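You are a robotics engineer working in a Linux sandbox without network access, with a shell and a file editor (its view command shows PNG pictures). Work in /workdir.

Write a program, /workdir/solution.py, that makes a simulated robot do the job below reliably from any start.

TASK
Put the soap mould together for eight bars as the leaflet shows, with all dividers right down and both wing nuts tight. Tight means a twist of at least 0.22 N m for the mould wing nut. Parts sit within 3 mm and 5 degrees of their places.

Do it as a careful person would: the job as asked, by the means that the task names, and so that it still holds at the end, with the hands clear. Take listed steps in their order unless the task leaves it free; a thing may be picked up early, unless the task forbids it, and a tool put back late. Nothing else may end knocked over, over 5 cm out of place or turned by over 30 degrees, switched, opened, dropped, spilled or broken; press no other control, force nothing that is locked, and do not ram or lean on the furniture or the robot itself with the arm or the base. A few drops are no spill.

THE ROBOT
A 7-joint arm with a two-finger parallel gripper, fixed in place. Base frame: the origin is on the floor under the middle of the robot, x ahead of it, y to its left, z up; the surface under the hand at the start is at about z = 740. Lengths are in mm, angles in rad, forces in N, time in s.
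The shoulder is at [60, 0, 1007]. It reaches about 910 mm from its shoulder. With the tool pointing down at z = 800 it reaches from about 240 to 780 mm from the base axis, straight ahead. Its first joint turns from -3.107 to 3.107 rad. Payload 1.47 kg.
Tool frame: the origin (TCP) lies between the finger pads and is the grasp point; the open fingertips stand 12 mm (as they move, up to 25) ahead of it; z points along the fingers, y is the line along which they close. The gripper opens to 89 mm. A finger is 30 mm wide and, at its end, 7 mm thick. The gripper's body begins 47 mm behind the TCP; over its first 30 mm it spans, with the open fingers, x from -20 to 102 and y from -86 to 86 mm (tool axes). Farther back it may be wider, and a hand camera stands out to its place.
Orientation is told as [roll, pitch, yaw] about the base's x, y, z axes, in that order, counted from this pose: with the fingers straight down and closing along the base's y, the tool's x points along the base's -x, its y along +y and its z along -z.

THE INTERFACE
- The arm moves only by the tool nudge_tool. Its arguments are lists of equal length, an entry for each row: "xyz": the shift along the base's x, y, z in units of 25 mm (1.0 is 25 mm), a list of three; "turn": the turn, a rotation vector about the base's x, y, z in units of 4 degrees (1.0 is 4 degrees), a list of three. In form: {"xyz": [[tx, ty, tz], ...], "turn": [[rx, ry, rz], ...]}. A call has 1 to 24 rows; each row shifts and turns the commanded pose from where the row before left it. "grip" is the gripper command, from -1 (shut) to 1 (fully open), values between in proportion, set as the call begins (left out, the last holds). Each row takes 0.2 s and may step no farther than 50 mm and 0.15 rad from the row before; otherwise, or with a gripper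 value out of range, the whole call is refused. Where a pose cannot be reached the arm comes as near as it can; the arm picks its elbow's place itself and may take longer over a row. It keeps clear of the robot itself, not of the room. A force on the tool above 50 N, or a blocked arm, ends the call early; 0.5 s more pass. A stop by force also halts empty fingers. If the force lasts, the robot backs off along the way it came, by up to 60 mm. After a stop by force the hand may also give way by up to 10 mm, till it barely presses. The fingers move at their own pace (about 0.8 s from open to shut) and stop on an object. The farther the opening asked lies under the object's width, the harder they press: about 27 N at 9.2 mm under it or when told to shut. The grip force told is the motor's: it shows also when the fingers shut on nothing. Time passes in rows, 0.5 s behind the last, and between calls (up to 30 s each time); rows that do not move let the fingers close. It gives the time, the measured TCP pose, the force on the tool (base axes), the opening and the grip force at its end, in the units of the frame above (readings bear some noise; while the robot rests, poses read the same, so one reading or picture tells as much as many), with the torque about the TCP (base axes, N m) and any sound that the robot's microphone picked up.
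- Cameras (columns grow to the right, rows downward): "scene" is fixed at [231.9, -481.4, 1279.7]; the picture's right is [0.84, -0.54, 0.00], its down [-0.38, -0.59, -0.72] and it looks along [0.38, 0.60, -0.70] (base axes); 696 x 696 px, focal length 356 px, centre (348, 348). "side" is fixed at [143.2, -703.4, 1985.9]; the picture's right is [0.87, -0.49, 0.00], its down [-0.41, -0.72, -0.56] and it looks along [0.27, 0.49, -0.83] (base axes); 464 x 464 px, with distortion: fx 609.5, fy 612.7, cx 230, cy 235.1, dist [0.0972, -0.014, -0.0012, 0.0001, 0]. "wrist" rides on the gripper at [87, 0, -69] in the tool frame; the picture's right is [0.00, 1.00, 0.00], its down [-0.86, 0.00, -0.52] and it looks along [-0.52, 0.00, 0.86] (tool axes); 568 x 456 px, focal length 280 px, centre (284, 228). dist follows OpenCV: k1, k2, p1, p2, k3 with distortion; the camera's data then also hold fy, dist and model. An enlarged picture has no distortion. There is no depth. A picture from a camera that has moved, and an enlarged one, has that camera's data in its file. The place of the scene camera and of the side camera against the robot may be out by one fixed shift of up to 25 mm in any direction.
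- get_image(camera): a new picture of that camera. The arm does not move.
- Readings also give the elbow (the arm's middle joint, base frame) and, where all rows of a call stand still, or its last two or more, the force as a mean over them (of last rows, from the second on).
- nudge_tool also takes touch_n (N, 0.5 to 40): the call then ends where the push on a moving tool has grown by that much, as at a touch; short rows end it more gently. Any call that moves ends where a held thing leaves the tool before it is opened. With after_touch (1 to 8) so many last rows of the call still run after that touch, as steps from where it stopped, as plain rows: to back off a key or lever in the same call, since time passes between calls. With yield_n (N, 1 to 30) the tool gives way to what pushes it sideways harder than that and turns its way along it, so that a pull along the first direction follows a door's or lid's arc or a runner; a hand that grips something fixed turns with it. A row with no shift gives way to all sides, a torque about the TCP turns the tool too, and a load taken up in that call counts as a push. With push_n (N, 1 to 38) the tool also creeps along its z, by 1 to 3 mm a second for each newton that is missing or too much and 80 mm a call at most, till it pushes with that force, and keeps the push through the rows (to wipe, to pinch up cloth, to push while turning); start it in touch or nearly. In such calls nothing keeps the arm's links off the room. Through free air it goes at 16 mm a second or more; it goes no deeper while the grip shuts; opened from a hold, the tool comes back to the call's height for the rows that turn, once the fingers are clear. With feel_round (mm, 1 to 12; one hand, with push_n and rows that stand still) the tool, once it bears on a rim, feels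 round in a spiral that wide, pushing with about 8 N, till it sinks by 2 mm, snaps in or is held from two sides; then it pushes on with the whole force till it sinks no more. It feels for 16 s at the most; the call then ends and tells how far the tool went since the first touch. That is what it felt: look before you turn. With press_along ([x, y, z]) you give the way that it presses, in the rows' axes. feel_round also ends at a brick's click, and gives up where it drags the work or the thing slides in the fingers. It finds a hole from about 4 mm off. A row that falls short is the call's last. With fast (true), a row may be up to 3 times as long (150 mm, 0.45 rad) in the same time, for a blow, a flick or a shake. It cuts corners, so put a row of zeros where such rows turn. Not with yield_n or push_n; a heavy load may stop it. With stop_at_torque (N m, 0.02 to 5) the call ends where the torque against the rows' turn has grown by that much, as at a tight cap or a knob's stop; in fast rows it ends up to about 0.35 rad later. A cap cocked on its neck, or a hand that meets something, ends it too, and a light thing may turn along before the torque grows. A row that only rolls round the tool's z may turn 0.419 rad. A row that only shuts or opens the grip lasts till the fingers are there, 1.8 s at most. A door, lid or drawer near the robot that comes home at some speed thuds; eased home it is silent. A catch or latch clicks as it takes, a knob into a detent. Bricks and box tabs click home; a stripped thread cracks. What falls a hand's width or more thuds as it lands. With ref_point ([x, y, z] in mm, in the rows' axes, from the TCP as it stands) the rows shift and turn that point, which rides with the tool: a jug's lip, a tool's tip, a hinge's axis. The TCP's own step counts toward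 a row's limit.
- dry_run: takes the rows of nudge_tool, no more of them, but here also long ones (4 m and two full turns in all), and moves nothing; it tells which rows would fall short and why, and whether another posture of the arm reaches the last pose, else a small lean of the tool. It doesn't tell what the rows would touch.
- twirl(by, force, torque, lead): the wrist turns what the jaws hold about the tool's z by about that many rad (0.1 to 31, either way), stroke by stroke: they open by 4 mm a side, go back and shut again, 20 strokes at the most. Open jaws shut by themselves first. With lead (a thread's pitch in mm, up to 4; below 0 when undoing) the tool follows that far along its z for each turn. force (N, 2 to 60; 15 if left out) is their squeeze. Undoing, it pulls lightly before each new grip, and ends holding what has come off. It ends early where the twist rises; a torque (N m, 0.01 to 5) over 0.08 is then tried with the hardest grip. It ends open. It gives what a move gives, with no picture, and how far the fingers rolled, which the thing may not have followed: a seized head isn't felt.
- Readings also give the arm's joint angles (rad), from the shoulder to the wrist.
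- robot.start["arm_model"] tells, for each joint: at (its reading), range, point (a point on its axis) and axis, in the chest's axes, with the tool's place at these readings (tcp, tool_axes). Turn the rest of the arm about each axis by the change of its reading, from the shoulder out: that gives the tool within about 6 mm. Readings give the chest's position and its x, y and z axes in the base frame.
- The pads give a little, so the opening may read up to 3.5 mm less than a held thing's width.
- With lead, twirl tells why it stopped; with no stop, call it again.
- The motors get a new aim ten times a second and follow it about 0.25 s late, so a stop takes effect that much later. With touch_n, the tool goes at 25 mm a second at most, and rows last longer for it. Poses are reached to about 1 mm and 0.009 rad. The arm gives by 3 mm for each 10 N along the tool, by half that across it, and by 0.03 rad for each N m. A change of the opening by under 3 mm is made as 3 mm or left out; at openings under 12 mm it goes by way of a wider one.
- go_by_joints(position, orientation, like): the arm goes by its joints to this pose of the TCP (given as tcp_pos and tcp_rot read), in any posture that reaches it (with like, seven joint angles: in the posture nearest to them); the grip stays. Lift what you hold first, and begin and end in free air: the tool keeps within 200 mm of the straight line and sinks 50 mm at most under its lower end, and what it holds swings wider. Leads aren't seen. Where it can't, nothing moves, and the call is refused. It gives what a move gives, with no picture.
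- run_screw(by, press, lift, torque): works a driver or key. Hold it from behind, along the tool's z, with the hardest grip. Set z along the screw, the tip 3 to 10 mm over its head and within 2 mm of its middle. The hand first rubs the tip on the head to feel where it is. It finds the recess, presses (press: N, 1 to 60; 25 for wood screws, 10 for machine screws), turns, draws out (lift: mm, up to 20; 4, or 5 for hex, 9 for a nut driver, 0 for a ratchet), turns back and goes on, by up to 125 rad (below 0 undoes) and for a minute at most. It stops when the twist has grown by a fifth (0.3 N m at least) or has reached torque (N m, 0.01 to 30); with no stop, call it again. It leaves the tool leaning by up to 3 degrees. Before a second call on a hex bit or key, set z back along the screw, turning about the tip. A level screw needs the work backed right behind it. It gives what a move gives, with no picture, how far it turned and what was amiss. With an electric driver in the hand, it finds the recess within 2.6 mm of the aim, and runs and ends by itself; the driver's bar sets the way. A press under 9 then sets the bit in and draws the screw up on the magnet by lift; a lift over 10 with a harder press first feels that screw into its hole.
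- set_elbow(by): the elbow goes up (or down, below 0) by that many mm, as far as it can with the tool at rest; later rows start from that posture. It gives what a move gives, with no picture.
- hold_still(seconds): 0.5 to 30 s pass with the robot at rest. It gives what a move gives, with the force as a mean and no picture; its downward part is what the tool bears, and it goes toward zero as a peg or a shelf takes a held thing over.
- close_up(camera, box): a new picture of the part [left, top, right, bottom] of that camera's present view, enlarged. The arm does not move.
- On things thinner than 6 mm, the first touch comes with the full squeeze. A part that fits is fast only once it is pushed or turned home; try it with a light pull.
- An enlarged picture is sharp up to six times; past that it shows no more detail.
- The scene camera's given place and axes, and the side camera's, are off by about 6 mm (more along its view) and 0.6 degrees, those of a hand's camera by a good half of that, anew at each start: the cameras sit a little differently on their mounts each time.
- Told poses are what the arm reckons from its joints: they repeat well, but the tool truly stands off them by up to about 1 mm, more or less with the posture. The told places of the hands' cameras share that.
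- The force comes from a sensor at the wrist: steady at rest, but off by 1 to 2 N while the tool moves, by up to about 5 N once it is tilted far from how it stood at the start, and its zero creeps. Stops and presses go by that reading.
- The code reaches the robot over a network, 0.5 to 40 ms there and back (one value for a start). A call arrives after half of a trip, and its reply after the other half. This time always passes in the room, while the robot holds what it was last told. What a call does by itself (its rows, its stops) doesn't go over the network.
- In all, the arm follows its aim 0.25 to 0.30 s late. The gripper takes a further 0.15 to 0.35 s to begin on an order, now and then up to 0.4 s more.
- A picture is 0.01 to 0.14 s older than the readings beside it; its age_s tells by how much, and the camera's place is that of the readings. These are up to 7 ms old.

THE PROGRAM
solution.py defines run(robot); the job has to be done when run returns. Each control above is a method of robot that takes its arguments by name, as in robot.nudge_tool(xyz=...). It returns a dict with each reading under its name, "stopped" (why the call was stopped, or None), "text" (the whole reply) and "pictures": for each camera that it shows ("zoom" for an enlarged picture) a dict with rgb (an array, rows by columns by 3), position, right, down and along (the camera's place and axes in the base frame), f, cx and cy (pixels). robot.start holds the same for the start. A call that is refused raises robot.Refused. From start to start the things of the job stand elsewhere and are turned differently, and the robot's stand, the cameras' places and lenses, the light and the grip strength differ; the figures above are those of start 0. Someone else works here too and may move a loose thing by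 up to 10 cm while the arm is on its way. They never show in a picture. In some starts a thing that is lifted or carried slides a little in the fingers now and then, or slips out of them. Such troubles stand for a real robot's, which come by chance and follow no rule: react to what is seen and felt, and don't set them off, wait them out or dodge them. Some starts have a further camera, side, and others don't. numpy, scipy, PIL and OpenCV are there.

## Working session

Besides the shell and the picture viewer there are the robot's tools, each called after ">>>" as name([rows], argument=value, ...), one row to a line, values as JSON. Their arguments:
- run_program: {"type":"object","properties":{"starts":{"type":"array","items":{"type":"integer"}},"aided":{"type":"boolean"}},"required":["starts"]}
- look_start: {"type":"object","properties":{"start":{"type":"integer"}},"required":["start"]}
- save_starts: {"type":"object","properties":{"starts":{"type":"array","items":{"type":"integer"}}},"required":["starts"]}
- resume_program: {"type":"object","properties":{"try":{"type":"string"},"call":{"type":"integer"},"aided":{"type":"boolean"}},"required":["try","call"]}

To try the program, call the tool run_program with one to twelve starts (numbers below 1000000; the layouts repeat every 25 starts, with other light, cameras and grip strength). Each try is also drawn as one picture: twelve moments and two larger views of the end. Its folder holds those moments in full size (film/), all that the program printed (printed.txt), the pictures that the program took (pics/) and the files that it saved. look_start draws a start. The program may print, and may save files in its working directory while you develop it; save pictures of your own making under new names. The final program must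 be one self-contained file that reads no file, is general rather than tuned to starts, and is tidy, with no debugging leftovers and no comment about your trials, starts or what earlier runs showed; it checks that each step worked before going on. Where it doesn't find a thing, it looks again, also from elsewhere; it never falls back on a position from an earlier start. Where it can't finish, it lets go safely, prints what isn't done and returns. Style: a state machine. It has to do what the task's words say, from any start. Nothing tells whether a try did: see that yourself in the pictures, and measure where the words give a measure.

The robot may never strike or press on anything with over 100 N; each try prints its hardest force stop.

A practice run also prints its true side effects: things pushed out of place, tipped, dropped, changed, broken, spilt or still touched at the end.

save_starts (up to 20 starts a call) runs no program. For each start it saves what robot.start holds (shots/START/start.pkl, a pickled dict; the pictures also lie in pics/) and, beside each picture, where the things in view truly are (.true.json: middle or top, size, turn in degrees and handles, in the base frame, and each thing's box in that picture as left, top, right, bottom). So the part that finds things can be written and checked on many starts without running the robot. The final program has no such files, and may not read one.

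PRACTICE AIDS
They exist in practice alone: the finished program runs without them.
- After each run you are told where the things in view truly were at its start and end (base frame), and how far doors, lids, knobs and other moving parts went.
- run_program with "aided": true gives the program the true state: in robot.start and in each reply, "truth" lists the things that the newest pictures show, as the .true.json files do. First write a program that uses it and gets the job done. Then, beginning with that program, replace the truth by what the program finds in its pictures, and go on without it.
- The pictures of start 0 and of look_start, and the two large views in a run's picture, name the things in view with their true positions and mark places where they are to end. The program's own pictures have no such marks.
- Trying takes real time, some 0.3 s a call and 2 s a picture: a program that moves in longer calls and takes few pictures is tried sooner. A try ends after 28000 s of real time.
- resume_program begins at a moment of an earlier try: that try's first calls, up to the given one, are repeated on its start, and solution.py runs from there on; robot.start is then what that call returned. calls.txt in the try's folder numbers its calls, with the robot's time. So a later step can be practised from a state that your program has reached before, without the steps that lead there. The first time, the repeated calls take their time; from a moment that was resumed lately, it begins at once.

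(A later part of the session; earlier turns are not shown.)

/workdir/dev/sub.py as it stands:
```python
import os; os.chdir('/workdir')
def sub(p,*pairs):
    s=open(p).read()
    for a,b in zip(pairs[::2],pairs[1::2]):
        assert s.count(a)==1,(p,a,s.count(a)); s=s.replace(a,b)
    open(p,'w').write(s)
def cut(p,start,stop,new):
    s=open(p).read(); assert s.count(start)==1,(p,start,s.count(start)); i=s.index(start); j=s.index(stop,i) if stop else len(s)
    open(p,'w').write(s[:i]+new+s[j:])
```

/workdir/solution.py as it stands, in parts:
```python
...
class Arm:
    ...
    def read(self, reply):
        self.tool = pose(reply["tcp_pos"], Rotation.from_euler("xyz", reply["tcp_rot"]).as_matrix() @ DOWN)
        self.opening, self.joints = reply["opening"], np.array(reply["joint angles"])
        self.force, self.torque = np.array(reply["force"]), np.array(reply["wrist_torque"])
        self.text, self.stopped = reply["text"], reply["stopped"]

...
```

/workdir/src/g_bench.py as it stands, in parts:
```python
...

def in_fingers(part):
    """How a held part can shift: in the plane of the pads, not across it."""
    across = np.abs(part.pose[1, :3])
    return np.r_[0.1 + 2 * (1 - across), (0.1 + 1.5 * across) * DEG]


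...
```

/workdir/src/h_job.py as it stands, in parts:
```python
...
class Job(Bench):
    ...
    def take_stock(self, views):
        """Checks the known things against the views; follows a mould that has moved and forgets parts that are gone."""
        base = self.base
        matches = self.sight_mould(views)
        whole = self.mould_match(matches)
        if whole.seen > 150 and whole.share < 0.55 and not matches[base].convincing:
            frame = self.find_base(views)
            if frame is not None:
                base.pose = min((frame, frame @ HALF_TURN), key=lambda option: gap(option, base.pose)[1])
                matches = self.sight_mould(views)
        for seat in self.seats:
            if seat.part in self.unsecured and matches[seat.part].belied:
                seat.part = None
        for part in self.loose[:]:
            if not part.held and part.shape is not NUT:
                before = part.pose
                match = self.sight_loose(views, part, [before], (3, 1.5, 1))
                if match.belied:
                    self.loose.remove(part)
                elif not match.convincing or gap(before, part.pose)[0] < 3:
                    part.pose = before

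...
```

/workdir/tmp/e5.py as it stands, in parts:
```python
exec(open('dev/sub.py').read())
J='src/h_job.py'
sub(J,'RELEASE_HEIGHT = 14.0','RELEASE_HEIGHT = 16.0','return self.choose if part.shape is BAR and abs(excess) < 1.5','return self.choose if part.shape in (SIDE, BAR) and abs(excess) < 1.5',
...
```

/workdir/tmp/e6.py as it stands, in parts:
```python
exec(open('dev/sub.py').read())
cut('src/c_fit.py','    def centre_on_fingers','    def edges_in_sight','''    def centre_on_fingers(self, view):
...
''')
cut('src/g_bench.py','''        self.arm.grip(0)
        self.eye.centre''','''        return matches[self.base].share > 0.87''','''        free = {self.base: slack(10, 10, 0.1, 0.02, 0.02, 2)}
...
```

```bash
cd /workdir && cat src/f_plan.py
```

```text
# ---------------------------------------------------------------- planning grasps

TABLE = Body(Shape("table", "grey", (30, 30, 30)), pose((0, 0, TABLE_Z)))
TABLE.shape.solids = box(-2000, 2000, -2000, 2000, -100, 0)[None]
REACH_MARGIN = 10.0
STANDOFF = 55.0
STEEPEST_LEAN = 66 * DEG


@dataclass(eq=False)
class Seat:
    """A place in the mould, in the frame of the base; a part meets it `entry` mm before it is home."""
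    name: str
    shape: Shape
    pose: np.ndarray
    entry: float
    part: Body = None


def mould_seats():
    """The seats in the order of the leaflet."""
    quarter, bar_top = math.pi / 2, WALL_HEIGHT + BAR_THICKNESS
    return ([Seat("a long side", SIDE, flat_pose(0, y, WALL_HEIGHT, yaw), GROOVE_DEPTH)
             for y, yaw in ((-GROOVE_Y, 0), (GROOVE_Y, math.pi))]
            + [Seat("a short end", END, flat_pose(x, 0, WALL_HEIGHT, yaw), WALL_HEIGHT)
               for x, yaw in ((-END_X, -quarter), (END_X, quarter))]
            + [Seat("the long divider", LONG_DIVIDER, flat_pose(0, 0, WALL_HEIGHT), WALL_HEIGHT)]
            + [Seat("a cross divider", CROSS_DIVIDER, flat_pose(x, 0, WALL_HEIGHT, quarter), WALL_HEIGHT)
               for x in CROSS_X]
            + [Seat("a clamp bar", BAR, flat_pose(x, 0, bar_top, quarter), STUD_HEIGHT - WALL_HEIGHT)
               for x in (-STUD_X, STUD_X)]
            + [Seat("a wing nut", NUT, flat_pose(x, 0, bar_top), STUD_HEIGHT - bar_top) for x in (-STUD_X, STUD_X)])


def separation(frame, solids, other_frame, other_solids):
    """A lower bound on the distance between two sets of boxes; below zero where they overlap."""
    own, other = frame[:3, :3].T, other_frame[:3, :3].T
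    crossed = np.cross(own[:, None], other[None]).reshape(-1, 3)
    axes = np.r_[own, other, unit(crossed[norm(crossed) > 0.05])]
    (middle, half), (other_middle, other_half) = (
        (apply(f, boxes.mean(axis=1)) @ axes.T, (boxes[:, 1] - boxes[:, 0]) / 2 @ np.abs(axes @ f[:3, :3]).T)
        for f, boxes in ((frame, solids), (other_frame, other_solids)))
    return (np.abs(middle[:, None] - other_middle) - half[:, None] - other_half).max(axis=2).min()


def clearance(frame, solids, bodies):
    return min((separation(frame, solids, body.frame, body.shape.solids) for body in bodies), default=math.inf)


def hand_clearance(tool, opening, bodies):
    return clearance(tool, np.r_[finger_boxes(opening), HAND_BOXES], bodies)


def strain(arm, tool, rise):
    """How awkward it is for the arm to work at each pose, behind it and `rise` mm above it; infinite where it cannot."""
    lean, (bend, twist) = np.arctan2(norm(tool[..., :2, 2]), -tool[..., 2, 2]), arm.wrist(tool)
    spare = np.min([arm.spare_reach(tool), arm.spare_reach(shift(z=rise) @ tool),
                    arm.spare_reach(tool @ shift(z=-STANDOFF)) + 6], axis=0)
    twist = np.abs(twist)
    cost = (np.maximum(30 - spare, 0) / 10 + np.maximum(twist - 2.6, 0) * 12 + 0.1 * twist
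            + np.maximum(0.4 - bend, 0) * 12 + np.maximum(lean - 48 * DEG, 0) / (4 * DEG)
            + np.maximum(EASY_STRETCH - arm.stretch(tool @ shift(z=-STANDOFF)), 0) / 8)
    for missed in arm.out_of_reach:
        off = tool - missed
        cost = cost + 15 * (norm(off[..., :2, 3]) < 60) * (norm(norm(off[..., :3, :3])) < 0.6)
    possible = (lean < STEEPEST_LEAN) & (spare > REACH_MARGIN) & (bend > LEAST_BEND) & (twist < MOST_TWIST)
    return np.where(possible, cost, math.inf)[()]


def cheapest(options, surcharge):
    """Of (cost, option) pairs the option that is cheapest once a surcharge, dear to work out, is added."""
    best = math.inf, None
    for cost, option in sorted(options, key=lambda pair: pair[0]):
        if cost >= best[0]:
            break
        best = min(best, (cost + surcharge(option), option), key=lambda pair: pair[0])
    return best[1]


@dataclass(eq=False)
class Grasp:
    """The tool's pose in the part's frame as the fingers close, and once they have drawn the part square.

    The part is thought of as turned by `symmetry` first. Only some grasps can bring it into a seat.
    """
    closing: np.ndarray
    holding: np.ndarray
    width: float
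    play: float
    depth: float
    cost: float
    symmetry: np.ndarray
    for_seating: bool = False

    @property
    def opening(self):
        return self.width + 2 * self.play

    def crowding(self, tool, around):
        """The cost of what is near the hand at this pose of the tool, on its way there and as the fingers close."""
        room = hand_clearance(tool, self.opening, around)
        for back, opening in ((STANDOFF, self.opening), (0, self.width + 1)):
            if room > 1:
                room = min(room, hand_clearance(tool @ shift(z=-back), opening, around))
        return max(0.0, 5 - room) / 2 if room > 1 else math.inf


def grasp_from_above(width, offset, depth, yaw, pitch, roll, play, cost):
    tip = (offset, 0, 15.5 * abs(math.sin(pitch)) - depth)
    closing, holding = (pose(tip, tool_axes(yaw, pitch, lean)) @ shift(z=-fingertip_reach(width)) for lean in (roll, 0))
    cost += abs(pitch) / (6 * DEG) + abs(roll) / (4 * DEG) + (7 - play) / 2
    return Grasp(closing, holding, width, play, depth, cost, np.eye(4))


@functools.cache
def seating_grasps(shape):
    """Ways to hold a part by its faces so that it can go into the mould with an end or a notch in the camera's view.

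    The offsets count away from the camera's side.
    """
    offsets = {SIDE: (0, -25, 25, -50, 50, -75, 75), LONG_DIVIDER: (-20, -35, 0, 25, -60, 50),
               BAR: (0, -20, 20, -40, 40)}.get(shape, (22, 17, 28, 11, -24, -32))
    depths = (11, 16) if shape is BAR else (28, 21)
    rolls = (0, -8, 8, -16, 16) if shape is BAR else (0,)
    grasps = [grasp_from_above(shape.size[1], -offset * math.cos(yaw), depth, yaw, pitch * DEG, roll * DEG, play,
                               0.7 * rank + 3 * (depth != depths[0]))
              for (rank, offset), depth, yaw, pitch, roll, play in itertools.product(
                  enumerate(offsets), depths, (0, math.pi), (0, 8, -8, 16, -16, 24, 32, 40, 48), rolls, (7, 3.5))]
    return [replace(grasp, symmetry=turn, for_seating=True) for grasp in grasps for turn in symmetries(shape)]


@functools.cache
def shifting_grasps(shape):
    """Ways to hold a part from any of its four long faces, only to set it down in another way; deep ones are best."""
    result = []
    for quarters in range(4):
        stance = turned_over(shape, EX, quarters * math.pi / 2)
        length, width, height = np.abs(stance[:3, :3] @ shape.size)
        top = stance @ shift(*shape.middle + EZ * height / 2)
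        if shape is BAR and quarters % 2:
            top, width = shift(z=(width - BAR_THICKNESS) / 2) @ top, BAR_THICKNESS
        depths = (26, 14) if height > 30 else (max(height + 7, 16), height - 1.2, max(height / 2, 7))
        for offset, yaw, pitch, depth, play in itertools.product(
                (0, -0.15, 0.15, -0.3, 0.3), (0, math.pi), (0, -12, 12, -28, 28, -45, 45), depths, (7, 3.5)):
            grasp = grasp_from_above(width, offset * length, depth, yaw, pitch * DEG, 0, play,
                                     abs(offset) * length / 15 + np.interp(depth, (3, 13, 21), (10, 2.5, 0)))
            result.append(replace(grasp, closing=top @ grasp.closing, holding=top @ grasp.holding))
    return [grasp for grasp in result if separation(grasp.closing, HAND_BOXES, np.eye(4), shape.hull) > 3]


@dataclass(eq=False)
class Plan:
    """Takes the part with this grasp into a seat, or else through some poses to rest."""
    part: Body
    grasp: Grasp
    seat: Seat = None
    rest: list = None
    regrips: int = 0


def table_spots(arm, things):
    """Places within easy reach and not far beyond the racks, which stand well inside the table's edges."""
    sideways = [thing.middle[1] for thing in things if thing.shape in (BASE, LONG_RACK, SHORT_RACK)]
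    spots = [np.r_[arm.shoulder[:2] + distance * np.array([math.cos(bearing), math.sin(bearing)]), TABLE_Z]
             for bearing in np.arange(-56, 57, 7) * DEG for distance in (330, 400, 470, 540, 610)]
    return [spot for spot in spots if spot[0] > 340 and min(sideways) - 200 < spot[1] < max(sideways) + 200]


def free_spots(arm, things, count):
    """The places that have the most room round them."""
    relief = Relief(things)
    room = ndimage.distance_transform_edt(relief.heights <= TABLE_Z + 1) * relief.CELL
    return sorted(table_spots(arm, things), key=lambda spot: -room[tuple(relief.cell_of(spot))])[:count]


def resting(frame, shape, level):
    """The pose raised or lowered until the shape rests on the level."""
    return shift(z=level - apply(frame, corners(shape.bounds))[:, 2].min()) @ frame


def plan_standing(arm, shape, grasp, things):
    """The tool's pose that stands a held board on a free spot near by."""
    around, options = [thing for thing in things if thing is not TABLE], []
    for spot, yaw in itertools.product(free_spots(arm, things, 14), np.arange(12) * math.pi / 6):
        rest = resting(flat_pose(*spot, yaw), shape, TABLE_Z)
        tool, room = rest @ grasp.holding, clearance(rest, shape.solids, around)
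        options.append((strain(arm, tool, 100) + max(0.0, 40 - room) / 2 + gap(tool, arm.aim)[0] / 150
                        + abs(arm.heading(tool) - arm.heading(arm.aim)), tool))
    tool = cheapest(options, lambda option: grasp.crowding(option, around))
    if tool is None:
        raise Trouble("there is no room to stand the %s on the table" % shape.name)
    return tool


def propping(shape, slot, width):
    """Poses in which a divider, set into a wide slot, leans more and more until the pegs hold it."""
    half = shape.size[1] / 2
    most = math.atan((width - 1.65 * half) / PEG_HEIGHT)
    for lean in np.linspace(most / 2, most, 10):
        yield slot @ shift(y=PEG_HEIGHT / 2 * math.tan(lean), z=half * math.sin(lean)) @ spin(EX * lean)


def rests(arm, shape, things):
    """Free ways to leave a part, each with its cost and its poses: upright, on end or flat.

    A divider is too thin to stand, so it is propped in a wide slot of a rack: on end at a row of pegs, or upright.
    """
    quarter, to_middle = math.pi / 2, shift(*-shape.middle)
    attitudes = [(spin(EX * side * quarter), 0) for side in (-1, 1)]
    if shape not in DIVIDERS:
        attitudes += [(spin(EY * side * quarter), 3) for side in (-1, 1)] + [(np.eye(4), 0)]
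    others = [thing for thing in things if thing is not TABLE]
    for (rank, spot), (attitude, cost), yaw in itertools.product(
            enumerate(free_spots(arm, things, 10)), attitudes, np.arange(8) * math.pi / 4):
        frame = resting(flat_pose(*spot, arm.bearing(spot) + yaw) @ attitude @ to_middle, shape, TABLE_Z)
        if clearance(frame, shape.bounds[None], others) > 25:
            yield cost + rank / 4, [frame]
    racks = [thing for thing in others if thing.shape in WIDE_SLOTS and shape in DIVIDERS]
    for rack, row, side, lean, edge in itertools.product(racks, (-1, 0, 1), (-1, 1), (0, 2), (0, 2)):
        x, y, width = WIDE_SLOTS[rack.shape]
        slot = rack.pose @ flat_pose(row * x, side * y, 0, lean * quarter)
        for end in (-1, 1) if row else (0,) * int(shape.size[0] > 2 * x + 30):
            stance = shift(z=shape.size[0 if end else 2] / 2) @ spin(EZ * edge * quarter) @ spin(EY * end * quarter)
            frames = [foot @ stance @ to_middle for foot in propping(shape, slot, width)]
            if min(clearance(frames[k], shape.bounds[None], set(others) - {rack}) for k in (0, -1)) > 12:
                yield 3 + (15 - width) / 2, frames


class Planner:
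    """Finds the easiest series of moves that brings a part into a seat, by way of rests where it is taken anew.

    `costs` tells what each grasp costs at each stop: the parts as they lie, then the rests, then the seats.
    What crowds the hand is dear to work out, and is added only for the moves that come into question.
    """
    MOVE_COST = 10.0

    def __init__(self, arm, base, parts, seats, things, grasps, stops=()):
        self.arm, self.parts, self.seats, self.things, self.grasps = arm, parts, seats, things, grasps
        self.rests = [frames for _, frames in stops]
        self.fees = np.r_[[math.inf] * len(parts), [cost + self.MOVE_COST for cost, _ in stops], [0.0] * len(seats)]
        closing, holding, turns = (np.array([getattr(grasp, name) for grasp in grasps])
                                   for name in ("closing", "holding", "symmetry"))
        self.tools = ([(part.frame, turns @ closing) for part in parts]
                      + [(frames[-1], turned) for turned in [turns @ holding] for frames in self.rests]
                      + [(shift(z=1.5) @ base.pose @ seat.pose, holding) for seat in seats])
        hands = np.array([np.r_[finger_boxes(grasp.width), HAND_BOXES] for grasp in grasps])
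        middles, halves = hands.mean(axis=2), (hands[:, :, 1] - hands[:, :, 0]) / 2
        self.costs = np.full((len(self.tools), len(grasps)), math.inf, np.float32)
        rises = [40] * (len(parts) + len(stops)) + [seat.entry + 10 for seat in seats]
        firsts = [None] * len(parts) + [frames[0] if frames[1:] else None for frames in self.rests] + [None] * len(seats)
        for costs, (frame, held), rise, first in zip(self.costs, self.tools, rises, firsts):
            up = frame[2] @ held
            lowest = up[:, 3] + np.min(dot(middles, up[:, None, :3]) - dot(halves, np.abs(up[:, None, :3])), axis=1)
            open_to = (lowest > TABLE_Z + 1) & (up[:, 2] < -math.cos(STEEPEST_LEAN))
            costs[open_to] = np.max([strain(arm, at @ held[open_to], rise) for at in (frame, first) if at is not None], axis=0)
        self.costs[-len(seats):, [not grasp.for_seating for grasp in grasps]] = math.inf
        self.checked = np.zeros(self.costs.shape, bool)

    def shun(self, tools):
        """Makes it dear to take a part with the tool near to one of these poses."""
        for (costs, (frame, held)), tool in itertools.product(zip(self.costs, self.tools[:len(self.parts)]), tools):
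            off = inv(tool) @ frame @ held
            costs += 8 * (norm(off[:, :3, 3]) < 12) * (np.abs(off[:, 1, 1]) > 0.9)

    def keep_hold(self):
        """Starts from the last grasp, with which the hand holds the part already."""
        self.costs[0], self.checked[0] = math.inf, True
        self.costs[0, -1] = 0

    def check(self, stop, grasp):
        """Adds the cost of crowding; gives what it has added."""
        if self.checked[stop, grasp]:
            return 0.0
        frame, held = self.tools[stop]
        moved = self.parts if len(self.parts) == 1 else self.parts[stop:stop + 1]
        extra = self.grasps[grasp].crowding(frame @ held[grasp], set(self.things) - {TABLE, *moved})
        self.costs[stop, grasp] += extra
        self.checked[stop, grasp] = True
        return extra

    def series(self):
        """The cheapest moves as far as the costs are known, as (stop, grasp, next stop); empty if there are none."""
        seated = np.arange(len(self.costs)) >= len(self.costs) - len(self.seats)
        left, own, moves = np.where(seated, 0, math.inf), np.float32([grasp.cost for grasp in self.grasps]), []
        for _ in range(4 if self.rests else 1):
            setting = self.costs + np.float32(left + self.fees)[:, None]
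            taking = self.costs + (own + setting.min(axis=0))
            left = np.where(seated, 0, taking.min(axis=1))
        first = setting[:-len(self.seats)] if self.rests else setting
        taking[:len(self.parts)] = self.costs[:len(self.parts)] + own + first.min(axis=0)
        stop = taking[:len(self.parts)].min(axis=1).argmin()
        while not seated[stop] and taking[stop].min() < math.inf:
            grasp = taking[stop].argmin()
            moves.append((stop, grasp, (setting if moves else first)[:, grasp].argmin()))
            stop = moves[-1][2]
        return moves

    def first_move(self):
        """The plan for the first move of the best series, or None."""
        if self.rests:
            for grasp in np.flatnonzero(self.costs[0] < math.inf):
                self.check(0, grasp)
        for _ in range(300 if self.rests else self.costs.size):
            moves = self.series()
            if not moves:
                break
            extra = sum(self.check(stop, grasp) for start, grasp, end in moves for stop in (start, end))
            if extra <= (2 if self.rests else 0):
                start, grasp, end = moves[0]
                plan = Plan(self.parts[start], self.grasps[grasp])
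                if len(moves) > 1:
                    return replace(plan, rest=[frame @ plan.grasp.symmetry for frame in self.rests[end - len(self.parts)]])
                return replace(plan, seat=self.seats[end - len(self.costs)])
        return None


def plan_seating(arm, base, parts, seats, things, shunned=()):
    """The easiest way to bring one of the parts straight into one of the seats, or None."""
    planner = Planner(arm, base, parts, seats, things, seating_grasps(seats[0].shape))
    planner.shun(shunned)
    return planner.first_move()


def plan_shifting(arm, base, part, seats, things, shunned=(), used=(), held=None):
    """A way to set the part down so that it can be seated in the end, or None; it may be `held` already.

    A rest is dearer for each time that it has been `used` for this step.
    """
    shape, around = part.shape, [thing for thing in things if thing is not part]
    grasps = seating_grasps(shape) + shifting_grasps(shape)
    grasps += [replace(held, symmetry=np.eye(4), for_seating=False)] if held else []
    stops = [(cost + 4 * sum(norm(apply(frames[-1], shape.middle) - place) < 10 for place in used), frames)
             for cost, frames in rests(arm, shape, around)]
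    planner = Planner(arm, base, [part], seats, around, grasps, stops)
    planner.shun(shunned)
    if held:
        planner.keep_hold()
    return planner.first_move()


@dataclass(eq=False)
class Slide:
    """Moves a part through level shifts, with the shut fingertips pressed on it at this pose of the tool."""
    part: Body
    tool: np.ndarray
    way: list


def fingertips_on(spot, axes):
    """The tool's pose at which the shut fingertips, turned by `axes`, come down on the spot."""
    tool = pose(spot - fingertip_reach(0) * axes[:, 2], axes)
    return shift(z=spot[2] - apply(tool, corners(finger_boxes(0)[0]))[:, 2].min()) @ tool


def shortest_ways(tolls, start):
    """Over a grid with a toll for each cell: the length of the best way to each cell, and a function for its cells."""
    strides = norm(np.moveaxis(np.mgrid[-1:2, -1:2], 0, -1))
    lengths = np.full(tolls.shape, math.inf)
    lengths[start] = 0
    for _ in range(len(tolls)):
        lengths = np.minimum(lengths, ndimage.grey_erosion(lengths, structure=-strides) + tolls)
    padded = np.pad(lengths, 1, constant_values=math.inf)

    def way_to(cell):
        if cell == start:
            return []
        near = padded[cell[0]:cell[0] + 3, cell[1]:cell[1] + 3] + np.where(strides, strides, math.inf)
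        return way_to(tuple(np.add(cell, np.unravel_index(near.argmin(), (3, 3))) - 1)) + [cell]
    return lengths, way_to


def plan_sliding(arm, part, things, used):
    """The slide that gives the hand the most room round the part, away from the places `used` before; or None."""
    around, spots = [thing for thing in things if thing not in (part, TABLE)], np.array(table_spots(arm, things))
    points = apply(part.frame, np.concatenate(NUT_PIECES) if part.shape is NUT else skin(part.shape.bounds[None], 8))
    top = np.r_[part.middle[:2], points[norm((points - part.middle)[:, :2]) < 16, 2].max()]
    relief, level = Relief(around), points[:, 2].min()
    room = np.min([ndimage.distance_transform_edt(relief.heights < level + height) * relief.CELL - berth
                   for height, berth in ((6, 0), (45, 40))], axis=0)
    shifts, here = np.moveaxis(np.mgrid[-240:241:6, -240:241:6, 0:1], 0, -1), (40, 40)
    cells = tuple(np.moveaxis(relief.cell_of(points + shifts), -1, 0))
    buried = np.sum(ndimage.minimum_filter(relief.heights, 3)[cells] > points[:, 2] + 4, axis=-1)
    gaps = np.minimum(room[cells], 30)
    outside = np.maximum(norm((top + shifts - spots)[..., :2]).min(axis=-1) - 45, 0)
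    tolls = np.where((buried <= buried[here]) & (outside <= outside[here] + 50), (30 - gaps.min(axis=-1)) / 100, math.inf)
    tolls += np.mean(relief.heights[cells] > points[:, 2] + 4, axis=-1) * 20
    lengths, way_to = shortest_ways(tolls, here)
    costs = (lengths / 6 + outside / 2 - gaps.min(axis=-1) - gaps.mean(axis=-1)
             + 15 * np.sum(norm((top + shifts - np.array(used))[..., :2]) < 30, axis=-1))
    costs[here] = math.inf
    ends = [tuple(cell) for cell in np.argwhere((costs == ndimage.minimum_filter(costs, 5)) & (costs < math.inf))]

    def awkwardness(tool):
        return strain(arm, tool, 30) if hand_clearance(tool, 0, around) > 1 else math.inf

    tools = [(abs(aside) / 4 + abs(pitch) / 10 + awkwardness(tool), tool) for heading, pitch, aside in itertools.product(
        np.arange(-150, 151, 30) * DEG, (0, -20, 20, 40), (0, -9, 9))
        for axes in [tool_axes(arm.bearing(top) + heading, pitch * DEG)]
        for tool in [fingertips_on(top + aside * unit(axes[:, 0] * (1, 1, 0)), axes)]]
    options = [(cost + costs[end], Slide(part, tool, [shifts[cell][0] for cell in way_to(end)]))
               for end in ends for cost, tool in sorted(tools, key=lambda pair: pair[0])[:15]]
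    return cheapest(options, lambda slide: max(awkwardness(shift(*step) @ slide.tool) for step in slide.way[::-3]))
```

```bash
cd /workdir && for r in runs/035_* runs/034_*; do grep -E '^  fit v\[[0-9]+, [0-9]+, [0-9]+, [0-9]+' $r/log.txt | grep ';' | sed -E 's/ e[0-9]+ d\[[^]]*\]//g' | cut -c1-220 | awk 'NR%3==0' | head -8; done
```

```text
  fit v[37, 38, 39, 40] B 583/643; LS 261/267; LS 577/583; SE 66/82
  fit v[79, 80, 81, 82] B 460/578; LS 269/290; LS 474/513; SE 286/351; SE 99/101; LD 360/376; CD 237/254; CD 127/132
  fit v[43, 44, 45, 46] B 505/761; LS 337/339; LS 19/19; SE 92/93; SE 130/140
  fit v[113, 114, 115, 116] B 102/102; LS 0/0; LS 70/73; SE 0/0; SE 17/20; LD 30/33; CD 0/0; CD 0/0; CD 67/70; CB 0/0; CB 28/28
  fit v[78, 79, 80, 81] B 642/660; LS 665/793; LS 578/658; SE 311/315; SE 303/337; LD 489/526; CD 278/290
  fit v[40, 41, 42, 43] B 574/589; LS 581/613; LS 219/237; SE 253/278; SE 94/107
  fit v[61, 62, 63, 64, 65, 66, 67] B 745/903; LS 617/708; LS 654/751; SE 350/394; LD 501/543; CD 282/298; CD 335/346
  fit v[80, 81, 82, 83, 84, 85, 86] B 733/909; LS 595/708; LS 654/747; SE 337/394; LD 505/541; CD 286/300; CD 315/324
  fit v[108, 109, 110, 111, 112, 113, 114] B 801/1049; LS 640/704; LS 709/741; SE 344/386; LD 532/540
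  fit v[56, 57, 58, 59] B 454/479; LS 602/602; LS 359/359; SE 166/182
  fit v[101, 102, 103, 104] B 31/37; LS 0/9; LS 0/0; SE 0/0; SE 0/0; LD 0/0; CD 0/0; CD 0/0; CD 0/0
  fit v[48, 49, 50, 51] B 153/156; LS 128/137; LS 0/0; SE 9/14; SE 31/40
  fit v[83, 84, 85, 86] B 270/353; LS 314/346; LS 66/71; SE 0/0; SE 165/183; LD 109/124; CD 67/68; CD 101/133
  fit v[124, 125, 126, 127] B 188/194; LS 177/189; LS 26/26; SE 39/44; SE 0/0; LD 72/78; CD 77/80; CD 65/67; CD 20/20; CB 0/0
  fit v[56, 57, 58, 59] B 546/573; LS 644/704; LS 306/348; SE 207/239; SE 277/324; LD 443/463; CD 240/276; CD 271/298
  fit v[106, 107, 108, 109] B 434/451; LS 365/411; LS 156/186; SE 20/25; SE 264/301; LD 259/282; CD 78/80; CD 180/188; CD 195/204; CB 64/66
  fit v[29, 30, 31, 32] B 643/654; LS 663/666; LS 654/658
  fit v[53, 54, 55, 56] B 465/557; LS 272/276; LS 56/61; SE 0/0
  fit v[84, 85, 86, 87] B 229/277; LS 167/167; LS 0/0; SE 0/0; SE 0/0
  fit v[108, 109, 110, 111] B 277/351; LS 177/191; LS 30/30; SE 63/78; SE 0/0
  fit v[63, 64, 65, 66] B 440/606; LS 325/376; LS 677/803; SE 293/329; SE 210/230; LD 477/528; CD 287/302; CD 277/292
  fit v[88, 89, 90, 91] B 84/88; LS 9/9; LS 0/0; SE 0/0; SE 19/19; LD 20/20; CD 0/0; CD 0/0; CD 0/0; CB 0/0; CB 61/61
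  fit v[74, 75, 76, 77] B 358/371; LS 290/332; LS 81/98; SE 45/69; SE 74/75; LD 89/98; CD 41/41; CD 56/58; CD 80/82
  fit v[95, 96, 97, 98] B 487/526; LS 284/331; LS 519/598; SE 160/191; SE 36/53; LD 244/265; CD 218/241; CD 183/218; CD 183/199; CB 131/137
  fit v[133, 134, 135, 136] B 240/256; LS 176/199; LS 30/35; SE 9/12; SE 5/7; LD 92/98; CD 83/88; CD 65/66; CD 51/51; CB 15/32; CB 9/16
  fit v[151, 152, 153, 154] B 235/255; LS 174/199; LS 28/33; SE 8/12; SE 4/6; LD 90/96; CD 83/88; CD 62/64; CD 50/50; CB 17/32; CB 8/14
  fit v[169, 170, 171, 172] B 236/256; LS 180/200; LS 27/32; SE 9/11; SE 4/6; LD 90/96; CD 84/88; CD 63/64; CD 48/48; CB 19/31; CB 8/14
  fit v[187, 188, 189, 190] B 246/259; LS 180/205; LS 28/34; SE 10/15; SE 4/12; LD 90/96; CD 84/88; CD 62/64; CD 50/50; CB 18/34; CB 8/14
```

```bash
cd /workdir && python3 - <<'E'
exec(open('dev/sub.py').read())
sub('src/g_bench.py','def in_fingers','def in_fingers')
sub('src/h_job.py','''            if seat.part in self.unsecured and matches[seat.part].belied:
''','''            if seat.part in self.unsecured and matches[seat.part].belied and matches[seat.part].seen > 100:
''')
E
./mk dev/x16.py && wc -l solution.py
```

```text
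2717 solution.py
```

>>> run_program(starts=[55,78,83,100,102,106,109,110])

```text
start 55: the program ran to its end; ended at 2429 s after 1457 calls; force stops 0; side effects: mould clamp0 was dropped, not set down; picture: runs/036_start55/film.png
truly, at the start (base frame, mm): soap mould base middle [602.0, 12.0, 786.0], turned -5.0 degrees; long mould side middle [435.0, 448.0, 768.0], turned -120.0 degrees; long mould side middle [379.0, 68.0, 768.0], turned -105.0 degrees; short mould end middle [535.0, -187.0, 771.0], turned -180.0 degrees; short mould end middle [535.0, -363.0, 771.0], turned 0.0 degrees; long divider middle [535.0, 332.0, 771.0], turned -90.0 degrees; cross divider middle [535.0, -231.0, 771.0], turned 0.0 degrees; cross divider middle [535.0, -275.0, 771.0], turned 0.0 degrees; cross divider middle [535.0, -319.0, 771.0], turned 0.0 degrees; teal clamp bar middle [767.0, 225.0, 750.0], turned 74.0 degrees; teal clamp bar middle [845.0, -190.0, 750.0], turned 20.0 degrees; mould wing nut middle [344.0, -333.0, 748.0], turned 177.0 degrees; mould wing nut middle [397.0, -301.0, 748.0], turned 9.0 degrees
truly, at the end (base frame, mm): soap mould base middle [601.0, 12.0, 786.0], turned -5.0 degrees; long mould side middle [607.0, 78.0, 783.0], turned 175.0 degrees; long mould side middle [596.0, -55.0, 783.0], turned -5.0 degrees; short mould end middle [494.0, 21.0, 786.0], turned 85.0 degrees; short mould end middle [709.0, 2.0, 786.0], turned 85.0 degrees; long divider middle [602.0, 11.0, 786.0], turned 175.0 degrees; cross divider middle [601.0, 11.0, 786.0], turned -95.0 degrees; cross divider middle [549.0, 16.0, 786.0], turned 85.0 degrees; cross divider middle [653.0, 7.0, 786.0], turned -95.0 degrees; teal clamp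 bar middle [480.0, 22.0, 813.0], turned -95.0 degrees; teal clamp bar middle [723.0, 0.0, 813.0], turned 85.0 degrees; mould wing nut middle [480.0, 22.0, 832.0], turned -103.0 degrees; mould wing nut middle [723.0, 1.0, 832.0], turned -139.0 degrees; soap mould leaflet middle [939.0, 108.0, 873.0], turned -84.0 degrees
Setback: the part has left the fingers
Setback: the part has left the fingers
Setback: the part has left the fingers
Setback: the part has left the fingers
Setback: a cross divider cannot be taken as it seems to lie
Setback: a cross divider cannot be taken as it seems to lie
Setback: a cross divider has no room round it for the fingers
Setback: a cross divider is not where it was
Setback: a cross divider cannot be taken as it seems to lie
Setback: a cross divider has no room round it for the fingers
Setback: a cross divider has no room round it for the fingers
Setback: a cross divider has no room round it for the fingers
Setback: a cross divider has no room round it for the fingers
Setback: a cross divider has no room round it for the fingers
Setback: a cross divider has no room round it for the fingers
Setback: a cross divider has no room round it for the fingers
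Setback: a cross divider has no room round it for the fingers
Setback: a cross divider is not where it was
Setback: a cross divider cannot be taken as it seems to lie
Setback: a cross divider cannot be taken as it seems to lie
Setback: a cross divider has no room round it for the fingers
Setback: the part has left the fingers
Setback: a cross divider is not where it was
Setback: the part has left the fingers
Setback: the part has left the fingers
Setback: the part has left the fingers
The mould is together.

start 78: the program ran to its end; ended at 2072 s after 1279 calls; force stops 0; side effects: none; picture: runs/036_start78/film.png
truly, at the start (base frame, mm): soap mould base middle [518.0, 84.0, 786.0], turned 178.0 degrees; long mould side middle [437.0, 350.0, 768.0], turned -97.0 degrees; long mould side middle [635.0, 432.0, 774.0], turned 90.0 degrees; short mould end middle [585.0, -87.0, 771.0], turned -180.0 degrees; short mould end middle [585.0, -263.0, 771.0], turned 0.0 degrees; long divider middle [585.0, 432.0, 771.0], turned -90.0 degrees; cross divider middle [585.0, -131.0, 771.0], turned 0.0 degrees; cross divider middle [585.0, -175.0, 771.0], turned 0.0 degrees; cross divider middle [585.0, -219.0, 771.0], turned 0.0 degrees; teal clamp bar middle [783.0, 211.0, 750.0], turned -17.0 degrees; teal clamp bar middle [758.0, -153.0, 750.0], turned 70.0 degrees; mould wing nut middle [597.0, -394.0, 748.0], turned -18.0 degrees; mould wing nut middle [597.0, -295.0, 747.0], turned -167.0 degrees
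truly, at the end (base frame, mm): soap mould base middle [517.0, 84.0, 786.0], turned 178.0 degrees; long mould side middle [519.0, 151.0, 783.0], turned 178.0 degrees; long mould side middle [515.0, 17.0, 783.0], turned -2.0 degrees; short mould end middle [409.0, 87.0, 786.0], turned -92.0 degrees; short mould end middle [625.0, 81.0, 786.0], turned 88.0 degrees; long divider middle [517.0, 84.0, 786.0], turned -2.0 degrees; cross divider middle [465.0, 86.0, 786.0], turned -92.0 degrees; cross divider middle [517.0, 84.0, 786.0], turned 88.0 degrees; cross divider middle [569.0, 83.0, 786.0], turned -92.0 degrees; teal clamp bar middle [394.0, 88.0, 813.0], turned 88.0 degrees; teal clamp bar middle [638.0, 80.0, 813.0], turned 88.0 degrees; mould wing nut middle [639.0, 81.0, 832.0], turned 55.0 degrees; mould wing nut middle [395.0, 88.0, 832.0], turned -101.0 degrees
Setback: the part has left the fingers
Setback: the part has left the fingers
Setback: the part has left the fingers
Setback: the long divider has to be gripped anew
Setback: the part has left the fingers
Setback: the cross divider has to be gripped anew
Setback: the part has left the fingers
Setback: a cross divider has no room round it for the fingers
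Setback: the part has left the fingers
Setback: the part has left the fingers
Setback: the part has left the fingers
Setback: the part has left the fingers
Setback: a clamp bar is not where it was
Setback: the part has left the fingers
Setback: a wing nut has no room round it for the fingers
Setback: a wing nut has no room round it for the fingers
Setback: a wing nut has no room round it for the fingers
The mould is together.

start 83: the program ran to its end; ended at 2481 s after 1651 calls; force stops 0; side effects: mould clamp0 was dropped, not set down; picture: runs/036_start83/film.png
truly, at the start (base frame, mm): soap mould base middle [484.0, 200.0, 786.0], turned -167.0 degrees; long mould side middle [402.0, 368.0, 768.0], turned -175.0 degrees; long mould side middle [585.0, 532.0, 774.0], turned 90.0 degrees; short mould end middle [535.0, 13.0, 771.0], turned -180.0 degrees; short mould end middle [535.0, -163.0, 771.0], turned 0.0 degrees; long divider middle [535.0, 532.0, 771.0], turned -90.0 degrees; cross divider middle [535.0, -31.0, 771.0], turned 0.0 degrees; cross divider middle [535.0, -75.0, 771.0], turned 0.0 degrees; cross divider middle [535.0, -119.0, 771.0], turned 0.0 degrees; teal clamp bar middle [740.0, 408.0, 750.0], turned 56.0 degrees; teal clamp bar middle [664.0, -97.0, 750.0], turned 73.0 degrees; mould wing nut middle [319.0, -240.0, 748.0], turned -46.0 degrees; mould wing nut middle [731.0, -261.0, 748.0], turned -88.0 degrees
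truly, at the end (base frame, mm): soap mould base middle [484.0, 195.0, 786.0], turned -164.0 degrees; long mould side middle [466.0, 260.0, 783.0], turned -164.0 degrees; long mould side middle [504.0, 131.0, 783.0], turned 16.0 degrees; short mould end middle [381.0, 165.0, 786.0], turned -74.0 degrees; short mould end middle [589.0, 226.0, 786.0], turned 106.0 degrees; long divider middle [485.0, 196.0, 786.0], turned 16.0 degrees; cross divider middle [535.0, 210.0, 786.0], turned 106.0 degrees; cross divider middle [434.0, 181.0, 786.0], turned -74.0 degrees; cross divider middle [484.0, 196.0, 786.0], turned -74.0 degrees; teal clamp bar middle [602.0, 229.0, 813.0], turned 106.0 degrees; teal clamp bar middle [368.0, 162.0, 813.0], turned 101.0 degrees; mould wing nut middle [601.0, 230.0, 832.0], turned 155.0 degrees; mould wing nut middle [378.0, 154.0, 830.0], turned 147.0 degrees
Setback: the long side has to be gripped anew
Setback: the long side has to be gripped anew
Setback: the cross divider has to be gripped anew
Setback: the cross divider has to be gripped anew
Setback: the part has left the fingers
Setback: the part has left the fingers
Setback: the part has left the fingers
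Setback: a clamp bar has no room round it for the fingers
Setback: the part has left the fingers
Setback: the part has left the fingers
Setback: the part has left the fingers
Setback: the wing nut does not find its stud
Setback: the arm falls short of a pose
Setback: the arm falls short of a pose
Setback: the arm falls short of a pose
Setback: the arm falls short of a pose
Setback: the arm falls short of a pose
Setback: the arm falls short of a pose
Setback: the arm falls short of a pose
Setback: the arm falls short of a pose
Setback: the arm falls short of a pose
Setback: the arm falls short of a pose
Setback: the arm falls short of a pose
Setback: the arm falls short of a pose
Setback: the fingers have not closed on the wing nut
Setback: the fingers have not closed on the wing nut
Setback: the fingers have not closed on the wing nut
Setback: a wing nut has no room round it for the fingers
Setback: a wing nut is not where it was
Setback: the part has left the fingers
Setback: the wing nut does not find its stud
Setback: the part has left the fingers
Setback: the part has left the fingers
Setback: the part has left the fingers
Setback: the wing nut does not take the thread
Setback: the part has left the fingers
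Not done: a clamp bar, a wing nut

start 100: the program ran to its end; ended at 1401 s after 911 calls; force stops 0; side effects: none; picture: runs/036_start100/film.png
truly, at the start (base frame, mm): soap mould base middle [529.0, 79.0, 786.0], turned -11.0 degrees; long mould side middle [409.0, 455.0, 772.0], turned -46.0 degrees; long mould side middle [627.0, 248.0, 768.0], turned 178.0 degrees; short mould end middle [535.0, -137.0, 771.0], turned -180.0 degrees; short mould end middle [535.0, -313.0, 771.0], turned 0.0 degrees; long divider middle [535.0, 382.0, 771.0], turned -90.0 degrees; cross divider middle [535.0, -181.0, 771.0], turned 0.0 degrees; cross divider middle [535.0, -225.0, 771.0], turned 0.0 degrees; cross divider middle [535.0, -269.0, 771.0], turned 0.0 degrees; teal clamp bar middle [742.0, 292.0, 750.0], turned -3.0 degrees; teal clamp bar middle [740.0, -289.0, 750.0], turned 76.0 degrees; mould wing nut middle [533.0, -462.0, 748.0], turned 54.0 degrees; mould wing nut middle [550.0, -377.0, 748.0], turned -15.0 degrees
truly, at the end (base frame, mm): soap mould base middle [530.0, 78.0, 786.0], turned -11.0 degrees; long mould side middle [518.0, 12.0, 783.0], turned -11.0 degrees; long mould side middle [543.0, 144.0, 783.0], turned 169.0 degrees; short mould end middle [424.0, 99.0, 786.0], turned -101.0 degrees; short mould end middle [636.0, 58.0, 786.0], turned 79.0 degrees; long divider middle [530.0, 78.0, 786.0], turned 169.0 degrees; cross divider middle [479.0, 88.0, 786.0], turned -101.0 degrees; cross divider middle [531.0, 78.0, 786.0], turned 79.0 degrees; cross divider middle [581.0, 68.0, 786.0], turned 79.0 degrees; teal clamp bar middle [410.0, 100.0, 813.0], turned -101.0 degrees; teal clamp bar middle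 [650.0, 55.0, 813.0], turned -100.0 degrees; mould wing nut middle [410.0, 100.0, 832.0], turned -101.0 degrees; mould wing nut middle [650.0, 55.0, 832.0], turned 68.0 degrees
Setback: the part has left the fingers
Setback: the part has left the fingers
Setback: the part has left the fingers
The mould is together.

start 102: the program ran to its end; ended at 1476 s after 920 calls; force stops 0; side effects: none; picture: runs/036_start102/film.png
truly, at the start (base frame, mm): soap mould base middle [586.0, 31.0, 786.0], turned -87.0 degrees; long mould side middle [485.0, 332.0, 774.0], turned -90.0 degrees; long mould side middle [354.0, 214.0, 768.0], turned -118.0 degrees; short mould end middle [535.0, -187.0, 771.0], turned -180.0 degrees; short mould end middle [535.0, -363.0, 771.0], turned 0.0 degrees; long divider middle [535.0, 332.0, 771.0], turned -90.0 degrees; cross divider middle [535.0, -231.0, 771.0], turned 0.0 degrees; cross divider middle [535.0, -275.0, 771.0], turned 0.0 degrees; cross divider middle [535.0, -319.0, 771.0], turned 0.0 degrees; teal clamp bar middle [780.0, 247.0, 750.0], turned 19.0 degrees; teal clamp bar middle [672.0, -227.0, 750.0], turned -84.0 degrees; mould wing nut middle [395.0, -508.0, 748.0], turned -56.0 degrees; mould wing nut middle [600.0, -423.0, 748.0], turned -49.0 degrees
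truly, at the end (base frame, mm): soap mould base middle [586.0, 31.0, 786.0], turned -87.0 degrees; long mould side middle [653.0, 34.0, 783.0], turned 93.0 degrees; long mould side middle [519.0, 28.0, 783.0], turned -87.0 degrees; short mould end middle [582.0, 139.0, 786.0], turned -177.0 degrees; short mould end middle [592.0, -77.0, 786.0], turned 3.0 degrees; long divider middle [586.0, 31.0, 786.0], turned -87.0 degrees; cross divider middle [587.0, 30.0, 786.0], turned 3.0 degrees; cross divider middle [589.0, -21.0, 786.0], turned 3.0 degrees; cross divider middle [584.0, 83.0, 786.0], turned -177.0 degrees; teal clamp bar middle [592.0, -90.0, 813.0], turned 3.0 degrees; teal clamp bar middle [581.0, 153.0, 813.0], turned 3.0 degrees; mould wing nut middle [592.0, -91.0, 832.0], turned 60.0 degrees; mould wing nut middle [580.0, 153.0, 832.0], turned 72.0 degrees; soap mould leaflet middle [848.0, -89.0, 873.0], turned -78.0 degrees
Setback: the part has left the fingers
Setback: the part has left the fingers
Setback: the part has left the fingers
Setback: the part has left the fingers
Setback: the part has left the fingers
Setback: the part has left the fingers
The mould is together.

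start 106: the program ran to its end; ended at 1864 s after 1175 calls; force stops 0; side effects: none; picture: runs/036_start106/film.png
truly, at the start (base frame, mm): soap mould base middle [546.0, 3.0, 786.0], turned 89.0 degrees; long mould side middle [286.0, 143.0, 768.0], turned -67.0 degrees; long mould side middle [585.0, 332.0, 774.0], turned 90.0 degrees; short mould end middle [535.0, -187.0, 771.0], turned -180.0 degrees; short mould end middle [535.0, -363.0, 771.0], turned 0.0 degrees; long divider middle [535.0, 332.0, 771.0], turned -90.0 degrees; cross divider middle [535.0, -231.0, 771.0], turned 0.0 degrees; cross divider middle [535.0, -275.0, 771.0], turned 0.0 degrees; cross divider middle [535.0, -319.0, 771.0], turned 0.0 degrees; teal clamp bar middle [671.0, 317.0, 750.0], turned -74.0 degrees; teal clamp bar middle [695.0, -182.0, 750.0], turned 103.0 degrees; mould wing nut middle [441.0, -416.0, 748.0], turned 148.0 degrees; mould wing nut middle [583.0, -479.0, 748.0], turned -19.0 degrees
truly, at the end (base frame, mm): soap mould base middle [547.0, 3.0, 786.0], turned 88.0 degrees; long mould side middle [480.0, 5.0, 783.0], turned -92.0 degrees; long mould side middle [614.0, 1.0, 783.0], turned 88.0 degrees; short mould end middle [551.0, 111.0, 786.0], turned -2.0 degrees; short mould end middle [544.0, -105.0, 786.0], turned -2.0 degrees; long divider middle [547.0, 3.0, 786.0], turned -92.0 degrees; cross divider middle [546.0, -49.0, 786.0], turned 178.0 degrees; cross divider middle [547.0, 3.0, 786.0], turned -2.0 degrees; cross divider middle [549.0, 55.0, 786.0], turned -2.0 degrees; teal clamp bar middle [543.0, -119.0, 813.0], turned 178.0 degrees; teal clamp bar middle [552.0, 125.0, 813.0], turned 178.0 degrees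; mould wing nut middle [543.0, -119.0, 832.0], turned -132.0 degrees; mould wing nut middle [551.0, 125.0, 832.0], turned -113.0 degrees; soap mould leaflet middle [891.0, 112.0, 873.0], turned -100.0 degrees
Setback: the part has left the fingers
Setback: the part has left the fingers
Setback: a short end has no room round it for the fingers
Setback: the part has left the fingers
Setback: the part has left the fingers
Setback: the part has left the fingers
Setback: the part has left the fingers
Setback: a cross divider has no room round it for the fingers
Setback: a cross divider has no room round it for the fingers
Setback: the part has left the fingers
Setback: the part has left the fingers
The mould is together.

start 109: the program ran to its end; ended at 1545 s after 944 calls; force stops 0; side effects: none; picture: runs/036_start109/film.png
truly, at the start (base frame, mm): soap mould base middle [446.0, 84.0, 786.0], turned 4.0 degrees; long mould side middle [435.0, 406.0, 768.0], turned -90.0 degrees; long mould side middle [585.0, 382.0, 774.0], turned 90.0 degrees; short mould end middle [535.0, -137.0, 771.0], turned -180.0 degrees; short mould end middle [535.0, -313.0, 771.0], turned 0.0 degrees; long divider middle [535.0, 382.0, 771.0], turned -90.0 degrees; cross divider middle [535.0, -181.0, 771.0], turned 0.0 degrees; cross divider middle [535.0, -225.0, 771.0], turned 0.0 degrees; cross divider middle [535.0, -269.0, 771.0], turned 0.0 degrees; teal clamp bar middle [673.0, 317.0, 750.0], turned -86.0 degrees; teal clamp bar middle [826.0, -237.0, 750.0], turned -151.0 degrees; mould wing nut middle [311.0, -374.0, 748.0], turned -107.0 degrees; mould wing nut middle [345.0, -253.0, 748.0], turned -106.0 degrees
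truly, at the end (base frame, mm): soap mould base middle [443.0, 83.0, 786.0], turned 5.0 degrees; long mould side middle [438.0, 150.0, 783.0], turned -175.0 degrees; long mould side middle [449.0, 17.0, 783.0], turned 5.0 degrees; short mould end middle [335.0, 75.0, 786.0], turned -85.0 degrees; short mould end middle [551.0, 92.0, 786.0], turned 95.0 degrees; long divider middle [443.0, 84.0, 786.0], turned -175.0 degrees; cross divider middle [495.0, 88.0, 786.0], turned -85.0 degrees; cross divider middle [443.0, 84.0, 786.0], turned 95.0 degrees; cross divider middle [392.0, 80.0, 786.0], turned 95.0 degrees; teal clamp bar middle [565.0, 93.0, 813.0], turned -85.0 degrees; teal clamp bar middle [322.0, 73.0, 813.0], turned 95.0 degrees; mould wing nut middle [321.0, 73.0, 832.0], turned -159.0 degrees; mould wing nut middle [564.0, 93.0, 832.0], turned -107.0 degrees
Setback: the part has left the fingers
Setback: the fingers have not closed on the cross divider
Setback: the part has left the fingers
Setback: the part has left the fingers
The mould is together.

start 110: the program ran to its end; ended at 1911 s after 1196 calls; force stops 0; side effects: none; picture: runs/036_start110/film.png
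truly, at the start (base frame, mm): soap mould base middle [457.0, 117.0, 786.0], turned -168.0 degrees; long mould side middle [392.0, 412.0, 768.0], turned -55.0 degrees; long mould side middle [585.0, 432.0, 774.0], turned 90.0 degrees; short mould end middle [535.0, -87.0, 771.0], turned -180.0 degrees; short mould end middle [535.0, -263.0, 771.0], turned 0.0 degrees; long divider middle [535.0, 432.0, 771.0], turned -90.0 degrees; cross divider middle [535.0, -131.0, 771.0], turned 0.0 degrees; cross divider middle [535.0, -175.0, 771.0], turned 0.0 degrees; cross divider middle [535.0, -219.0, 771.0], turned 0.0 degrees; teal clamp bar middle [756.0, 399.0, 750.0], turned -139.0 degrees; teal clamp bar middle [711.0, -161.0, 750.0], turned 2.0 degrees; mould wing nut middle [503.0, -363.0, 748.0], turned 96.0 degrees; mould wing nut middle [684.0, -255.0, 748.0], turned 130.0 degrees
truly, at the end (base frame, mm): soap mould base middle [456.0, 117.0, 786.0], turned -168.0 degrees; long mould side middle [443.0, 183.0, 783.0], turned -168.0 degrees; long mould side middle [470.0, 51.0, 783.0], turned 12.0 degrees; short mould end middle [350.0, 95.0, 786.0], turned -78.0 degrees; short mould end middle [562.0, 140.0, 786.0], turned 102.0 degrees; long divider middle [457.0, 117.0, 786.0], turned -168.0 degrees; cross divider middle [508.0, 128.0, 786.0], turned -78.0 degrees; cross divider middle [406.0, 107.0, 786.0], turned 102.0 degrees; cross divider middle [457.0, 118.0, 786.0], turned 102.0 degrees; teal clamp bar middle [336.0, 92.0, 813.0], turned -78.0 degrees; teal clamp bar middle [576.0, 142.0, 813.0], turned -78.0 degrees; mould wing nut middle [337.0, 91.0, 832.0], turned 55.0 degrees; mould wing nut middle [575.0, 142.0, 832.0], turned 77.0 degrees
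Setback: the long side has to be gripped anew
Setback: the part has left the fingers
Setback: the part has left the fingers
Setback: the part has left the fingers
Setback: the part has left the fingers
Setback: the part has left the fingers
Setback: a clamp bar has no room round it for the fingers
Setback: the wing nut does not find its stud
Setback: the wing nut does not find its stud
Setback: the part has left the fingers
The mould is together.
```

```bash
cd /workdir && grep -nE "^(== (carry_nut|study_nut|recover|search|break_out|find_mould|put_nut_down|take_nut|slide|start_nut|screw|undo)|DROP|!!)" runs/036_start83/log.txt | cut -c1-170 | sed -n '12,140p'
```

```text
513:== search #381
665:DROP CB at [663.54 -95.65 785.09 | 0.11 0.07 -106.23] in base [-107.06  329.64   14.95]
668:!! Setback: the part has left the fingers
669:== recover #500
674:== search #504
758:DROP CB at [614.48 232.61 898.02 | -0.05 0.08 -76.52] in base [-134.47   -1.71  127.07]
761:!! Setback: the part has left the fingers
762:== recover #555
767:== search #559
807:== slide #576
808:!! Setback: a clamp bar has no room round it for the fingers
840:!! Setback: the part has left the fingers
841:== recover #603
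846:== search #607
902:DROP CB at [322.67 -59.89 856.49 | 89.93 0.33 -60.12] in base [207.19 212.75  95.42]
905:!! Setback: the part has left the fingers
906:== recover #636
911:== search #640
1025:== study_nut #718
1037:== take_nut #729
1049:== put_nut_down #740
1051:DROP WN at [673.11 -232.96 828.84 | 89.83 -0.18 -88.29] in base [-75.27 463.89  68.54]
1054:!! Setback: the part has left the fingers
1055:== recover #743
1060:== search #747
1078:== study_nut #765
1088:== take_nut #774
1099:== put_nut_down #784
1109:== study_nut #792
1119:== take_nut #801
1132:== carry_nut #813
1189:!! Setback: the wing nut does not find its stud
1190:== recover #869
1193:== put_nut_down #871
1196:!! Setback: the arm falls short of a pose
1197:== recover #874
1200:!! Setback: the arm falls short of a pose
1201:== break_out #876
1203:== recover #878
1206:!! Setback: the arm falls short of a pose
1207:== break_out #880
1209:== recover #882
1212:!! Setback: the arm falls short of a pose
1213:== break_out #884
1215:== recover #886
1218:!! Setback: the arm falls short of a pose
1219:== break_out #888
1221:== recover #890
1224:!! Setback: the arm falls short of a pose
1225:== break_out #892
1227:== recover #894
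1230:!! Setback: the arm falls short of a pose
1231:== break_out #896
1233:== recover #898
1236:!! Setback: the arm falls short of a pose
1237:== break_out #900
1239:== recover #902
1242:!! Setback: the arm falls short of a pose
1243:== break_out #904
1245:== recover #906
1248:!! Setback: the arm falls short of a pose
1249:== break_out #908
1251:== recover #910
1254:!! Setback: the arm falls short of a pose
1255:== break_out #912
1257:== recover #914
1260:!! Setback: the arm falls short of a pose
1261:== break_out #916
1263:== recover #918
1266:== put_nut_down #920
1277:== study_nut #930
1289:== take_nut #940
1301:== carry_nut #951
1311:== start_nut #959
1325:== screw #972
1406:== study_nut #1050
1416:== take_nut #1059
1428:!! Setback: the fingers have not closed on the wing nut
1429:== recover #1070
1434:== search #1074
1451:== study_nut #1091
1459:== take_nut #1098
1468:!! Setback: the fingers have not closed on the wing nut
1469:== recover #1106
1474:== search #1110
1487:== study_nut #1123
1495:== take_nut #1130
1504:!! Setback: the fingers have not closed on the wing nut
1505:== recover #1138
1510:== search #1142
1524:== study_nut #1156
1529:== slide #1160
1530:!! Setback: a wing nut has no room round it for the fingers
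1540:== study_nut #1168
1545:!! Setback: a wing nut is not where it was
1546:== search #1172
1563:== study_nut #1189
1574:== take_nut #1199
1587:== put_nut_down #1211
1589:DROP WN at [579.27 -187.85 827.36 | 117.31 0.20 -61.06] in base [  6.89 402.67  61.29]
1592:!! Setback: the part has left the fingers
1593:== recover #1214
1598:== search #1218
1615:== study_nut #1235
1627:== take_nut #1246
1638:== put_nut_down #1256
1648:== study_nut #1264
1660:== take_nut #1275
1672:== carry_nut #1286
1727:!! Setback: the wing nut does not find its stud
1728:== recover #1339
1731:== put_nut_down #1341
1740:== study_nut #1348
1749:== take_nut #1355
1761:!! Setback: the part has left the fingers
1762:== recover #1366
1767:== search #1370
1784:== study_nut #1387
1795:== take_nut #1396
1807:!! Setback: the part has left the fingers
1808:== recover #1407
1813:== search #1411
1828:== study_nut #1426
1838:== take_nut #1435
1851:== put_nut_down #1447
1860:== study_nut #1454
1869:== take_nut #1461
1880:== carry_nut #1471
1882:DROP WN at [359.48 446.05 810.64 | 1.35 1.95 20.03] in base [  60.35 -267.22   58.35]
```

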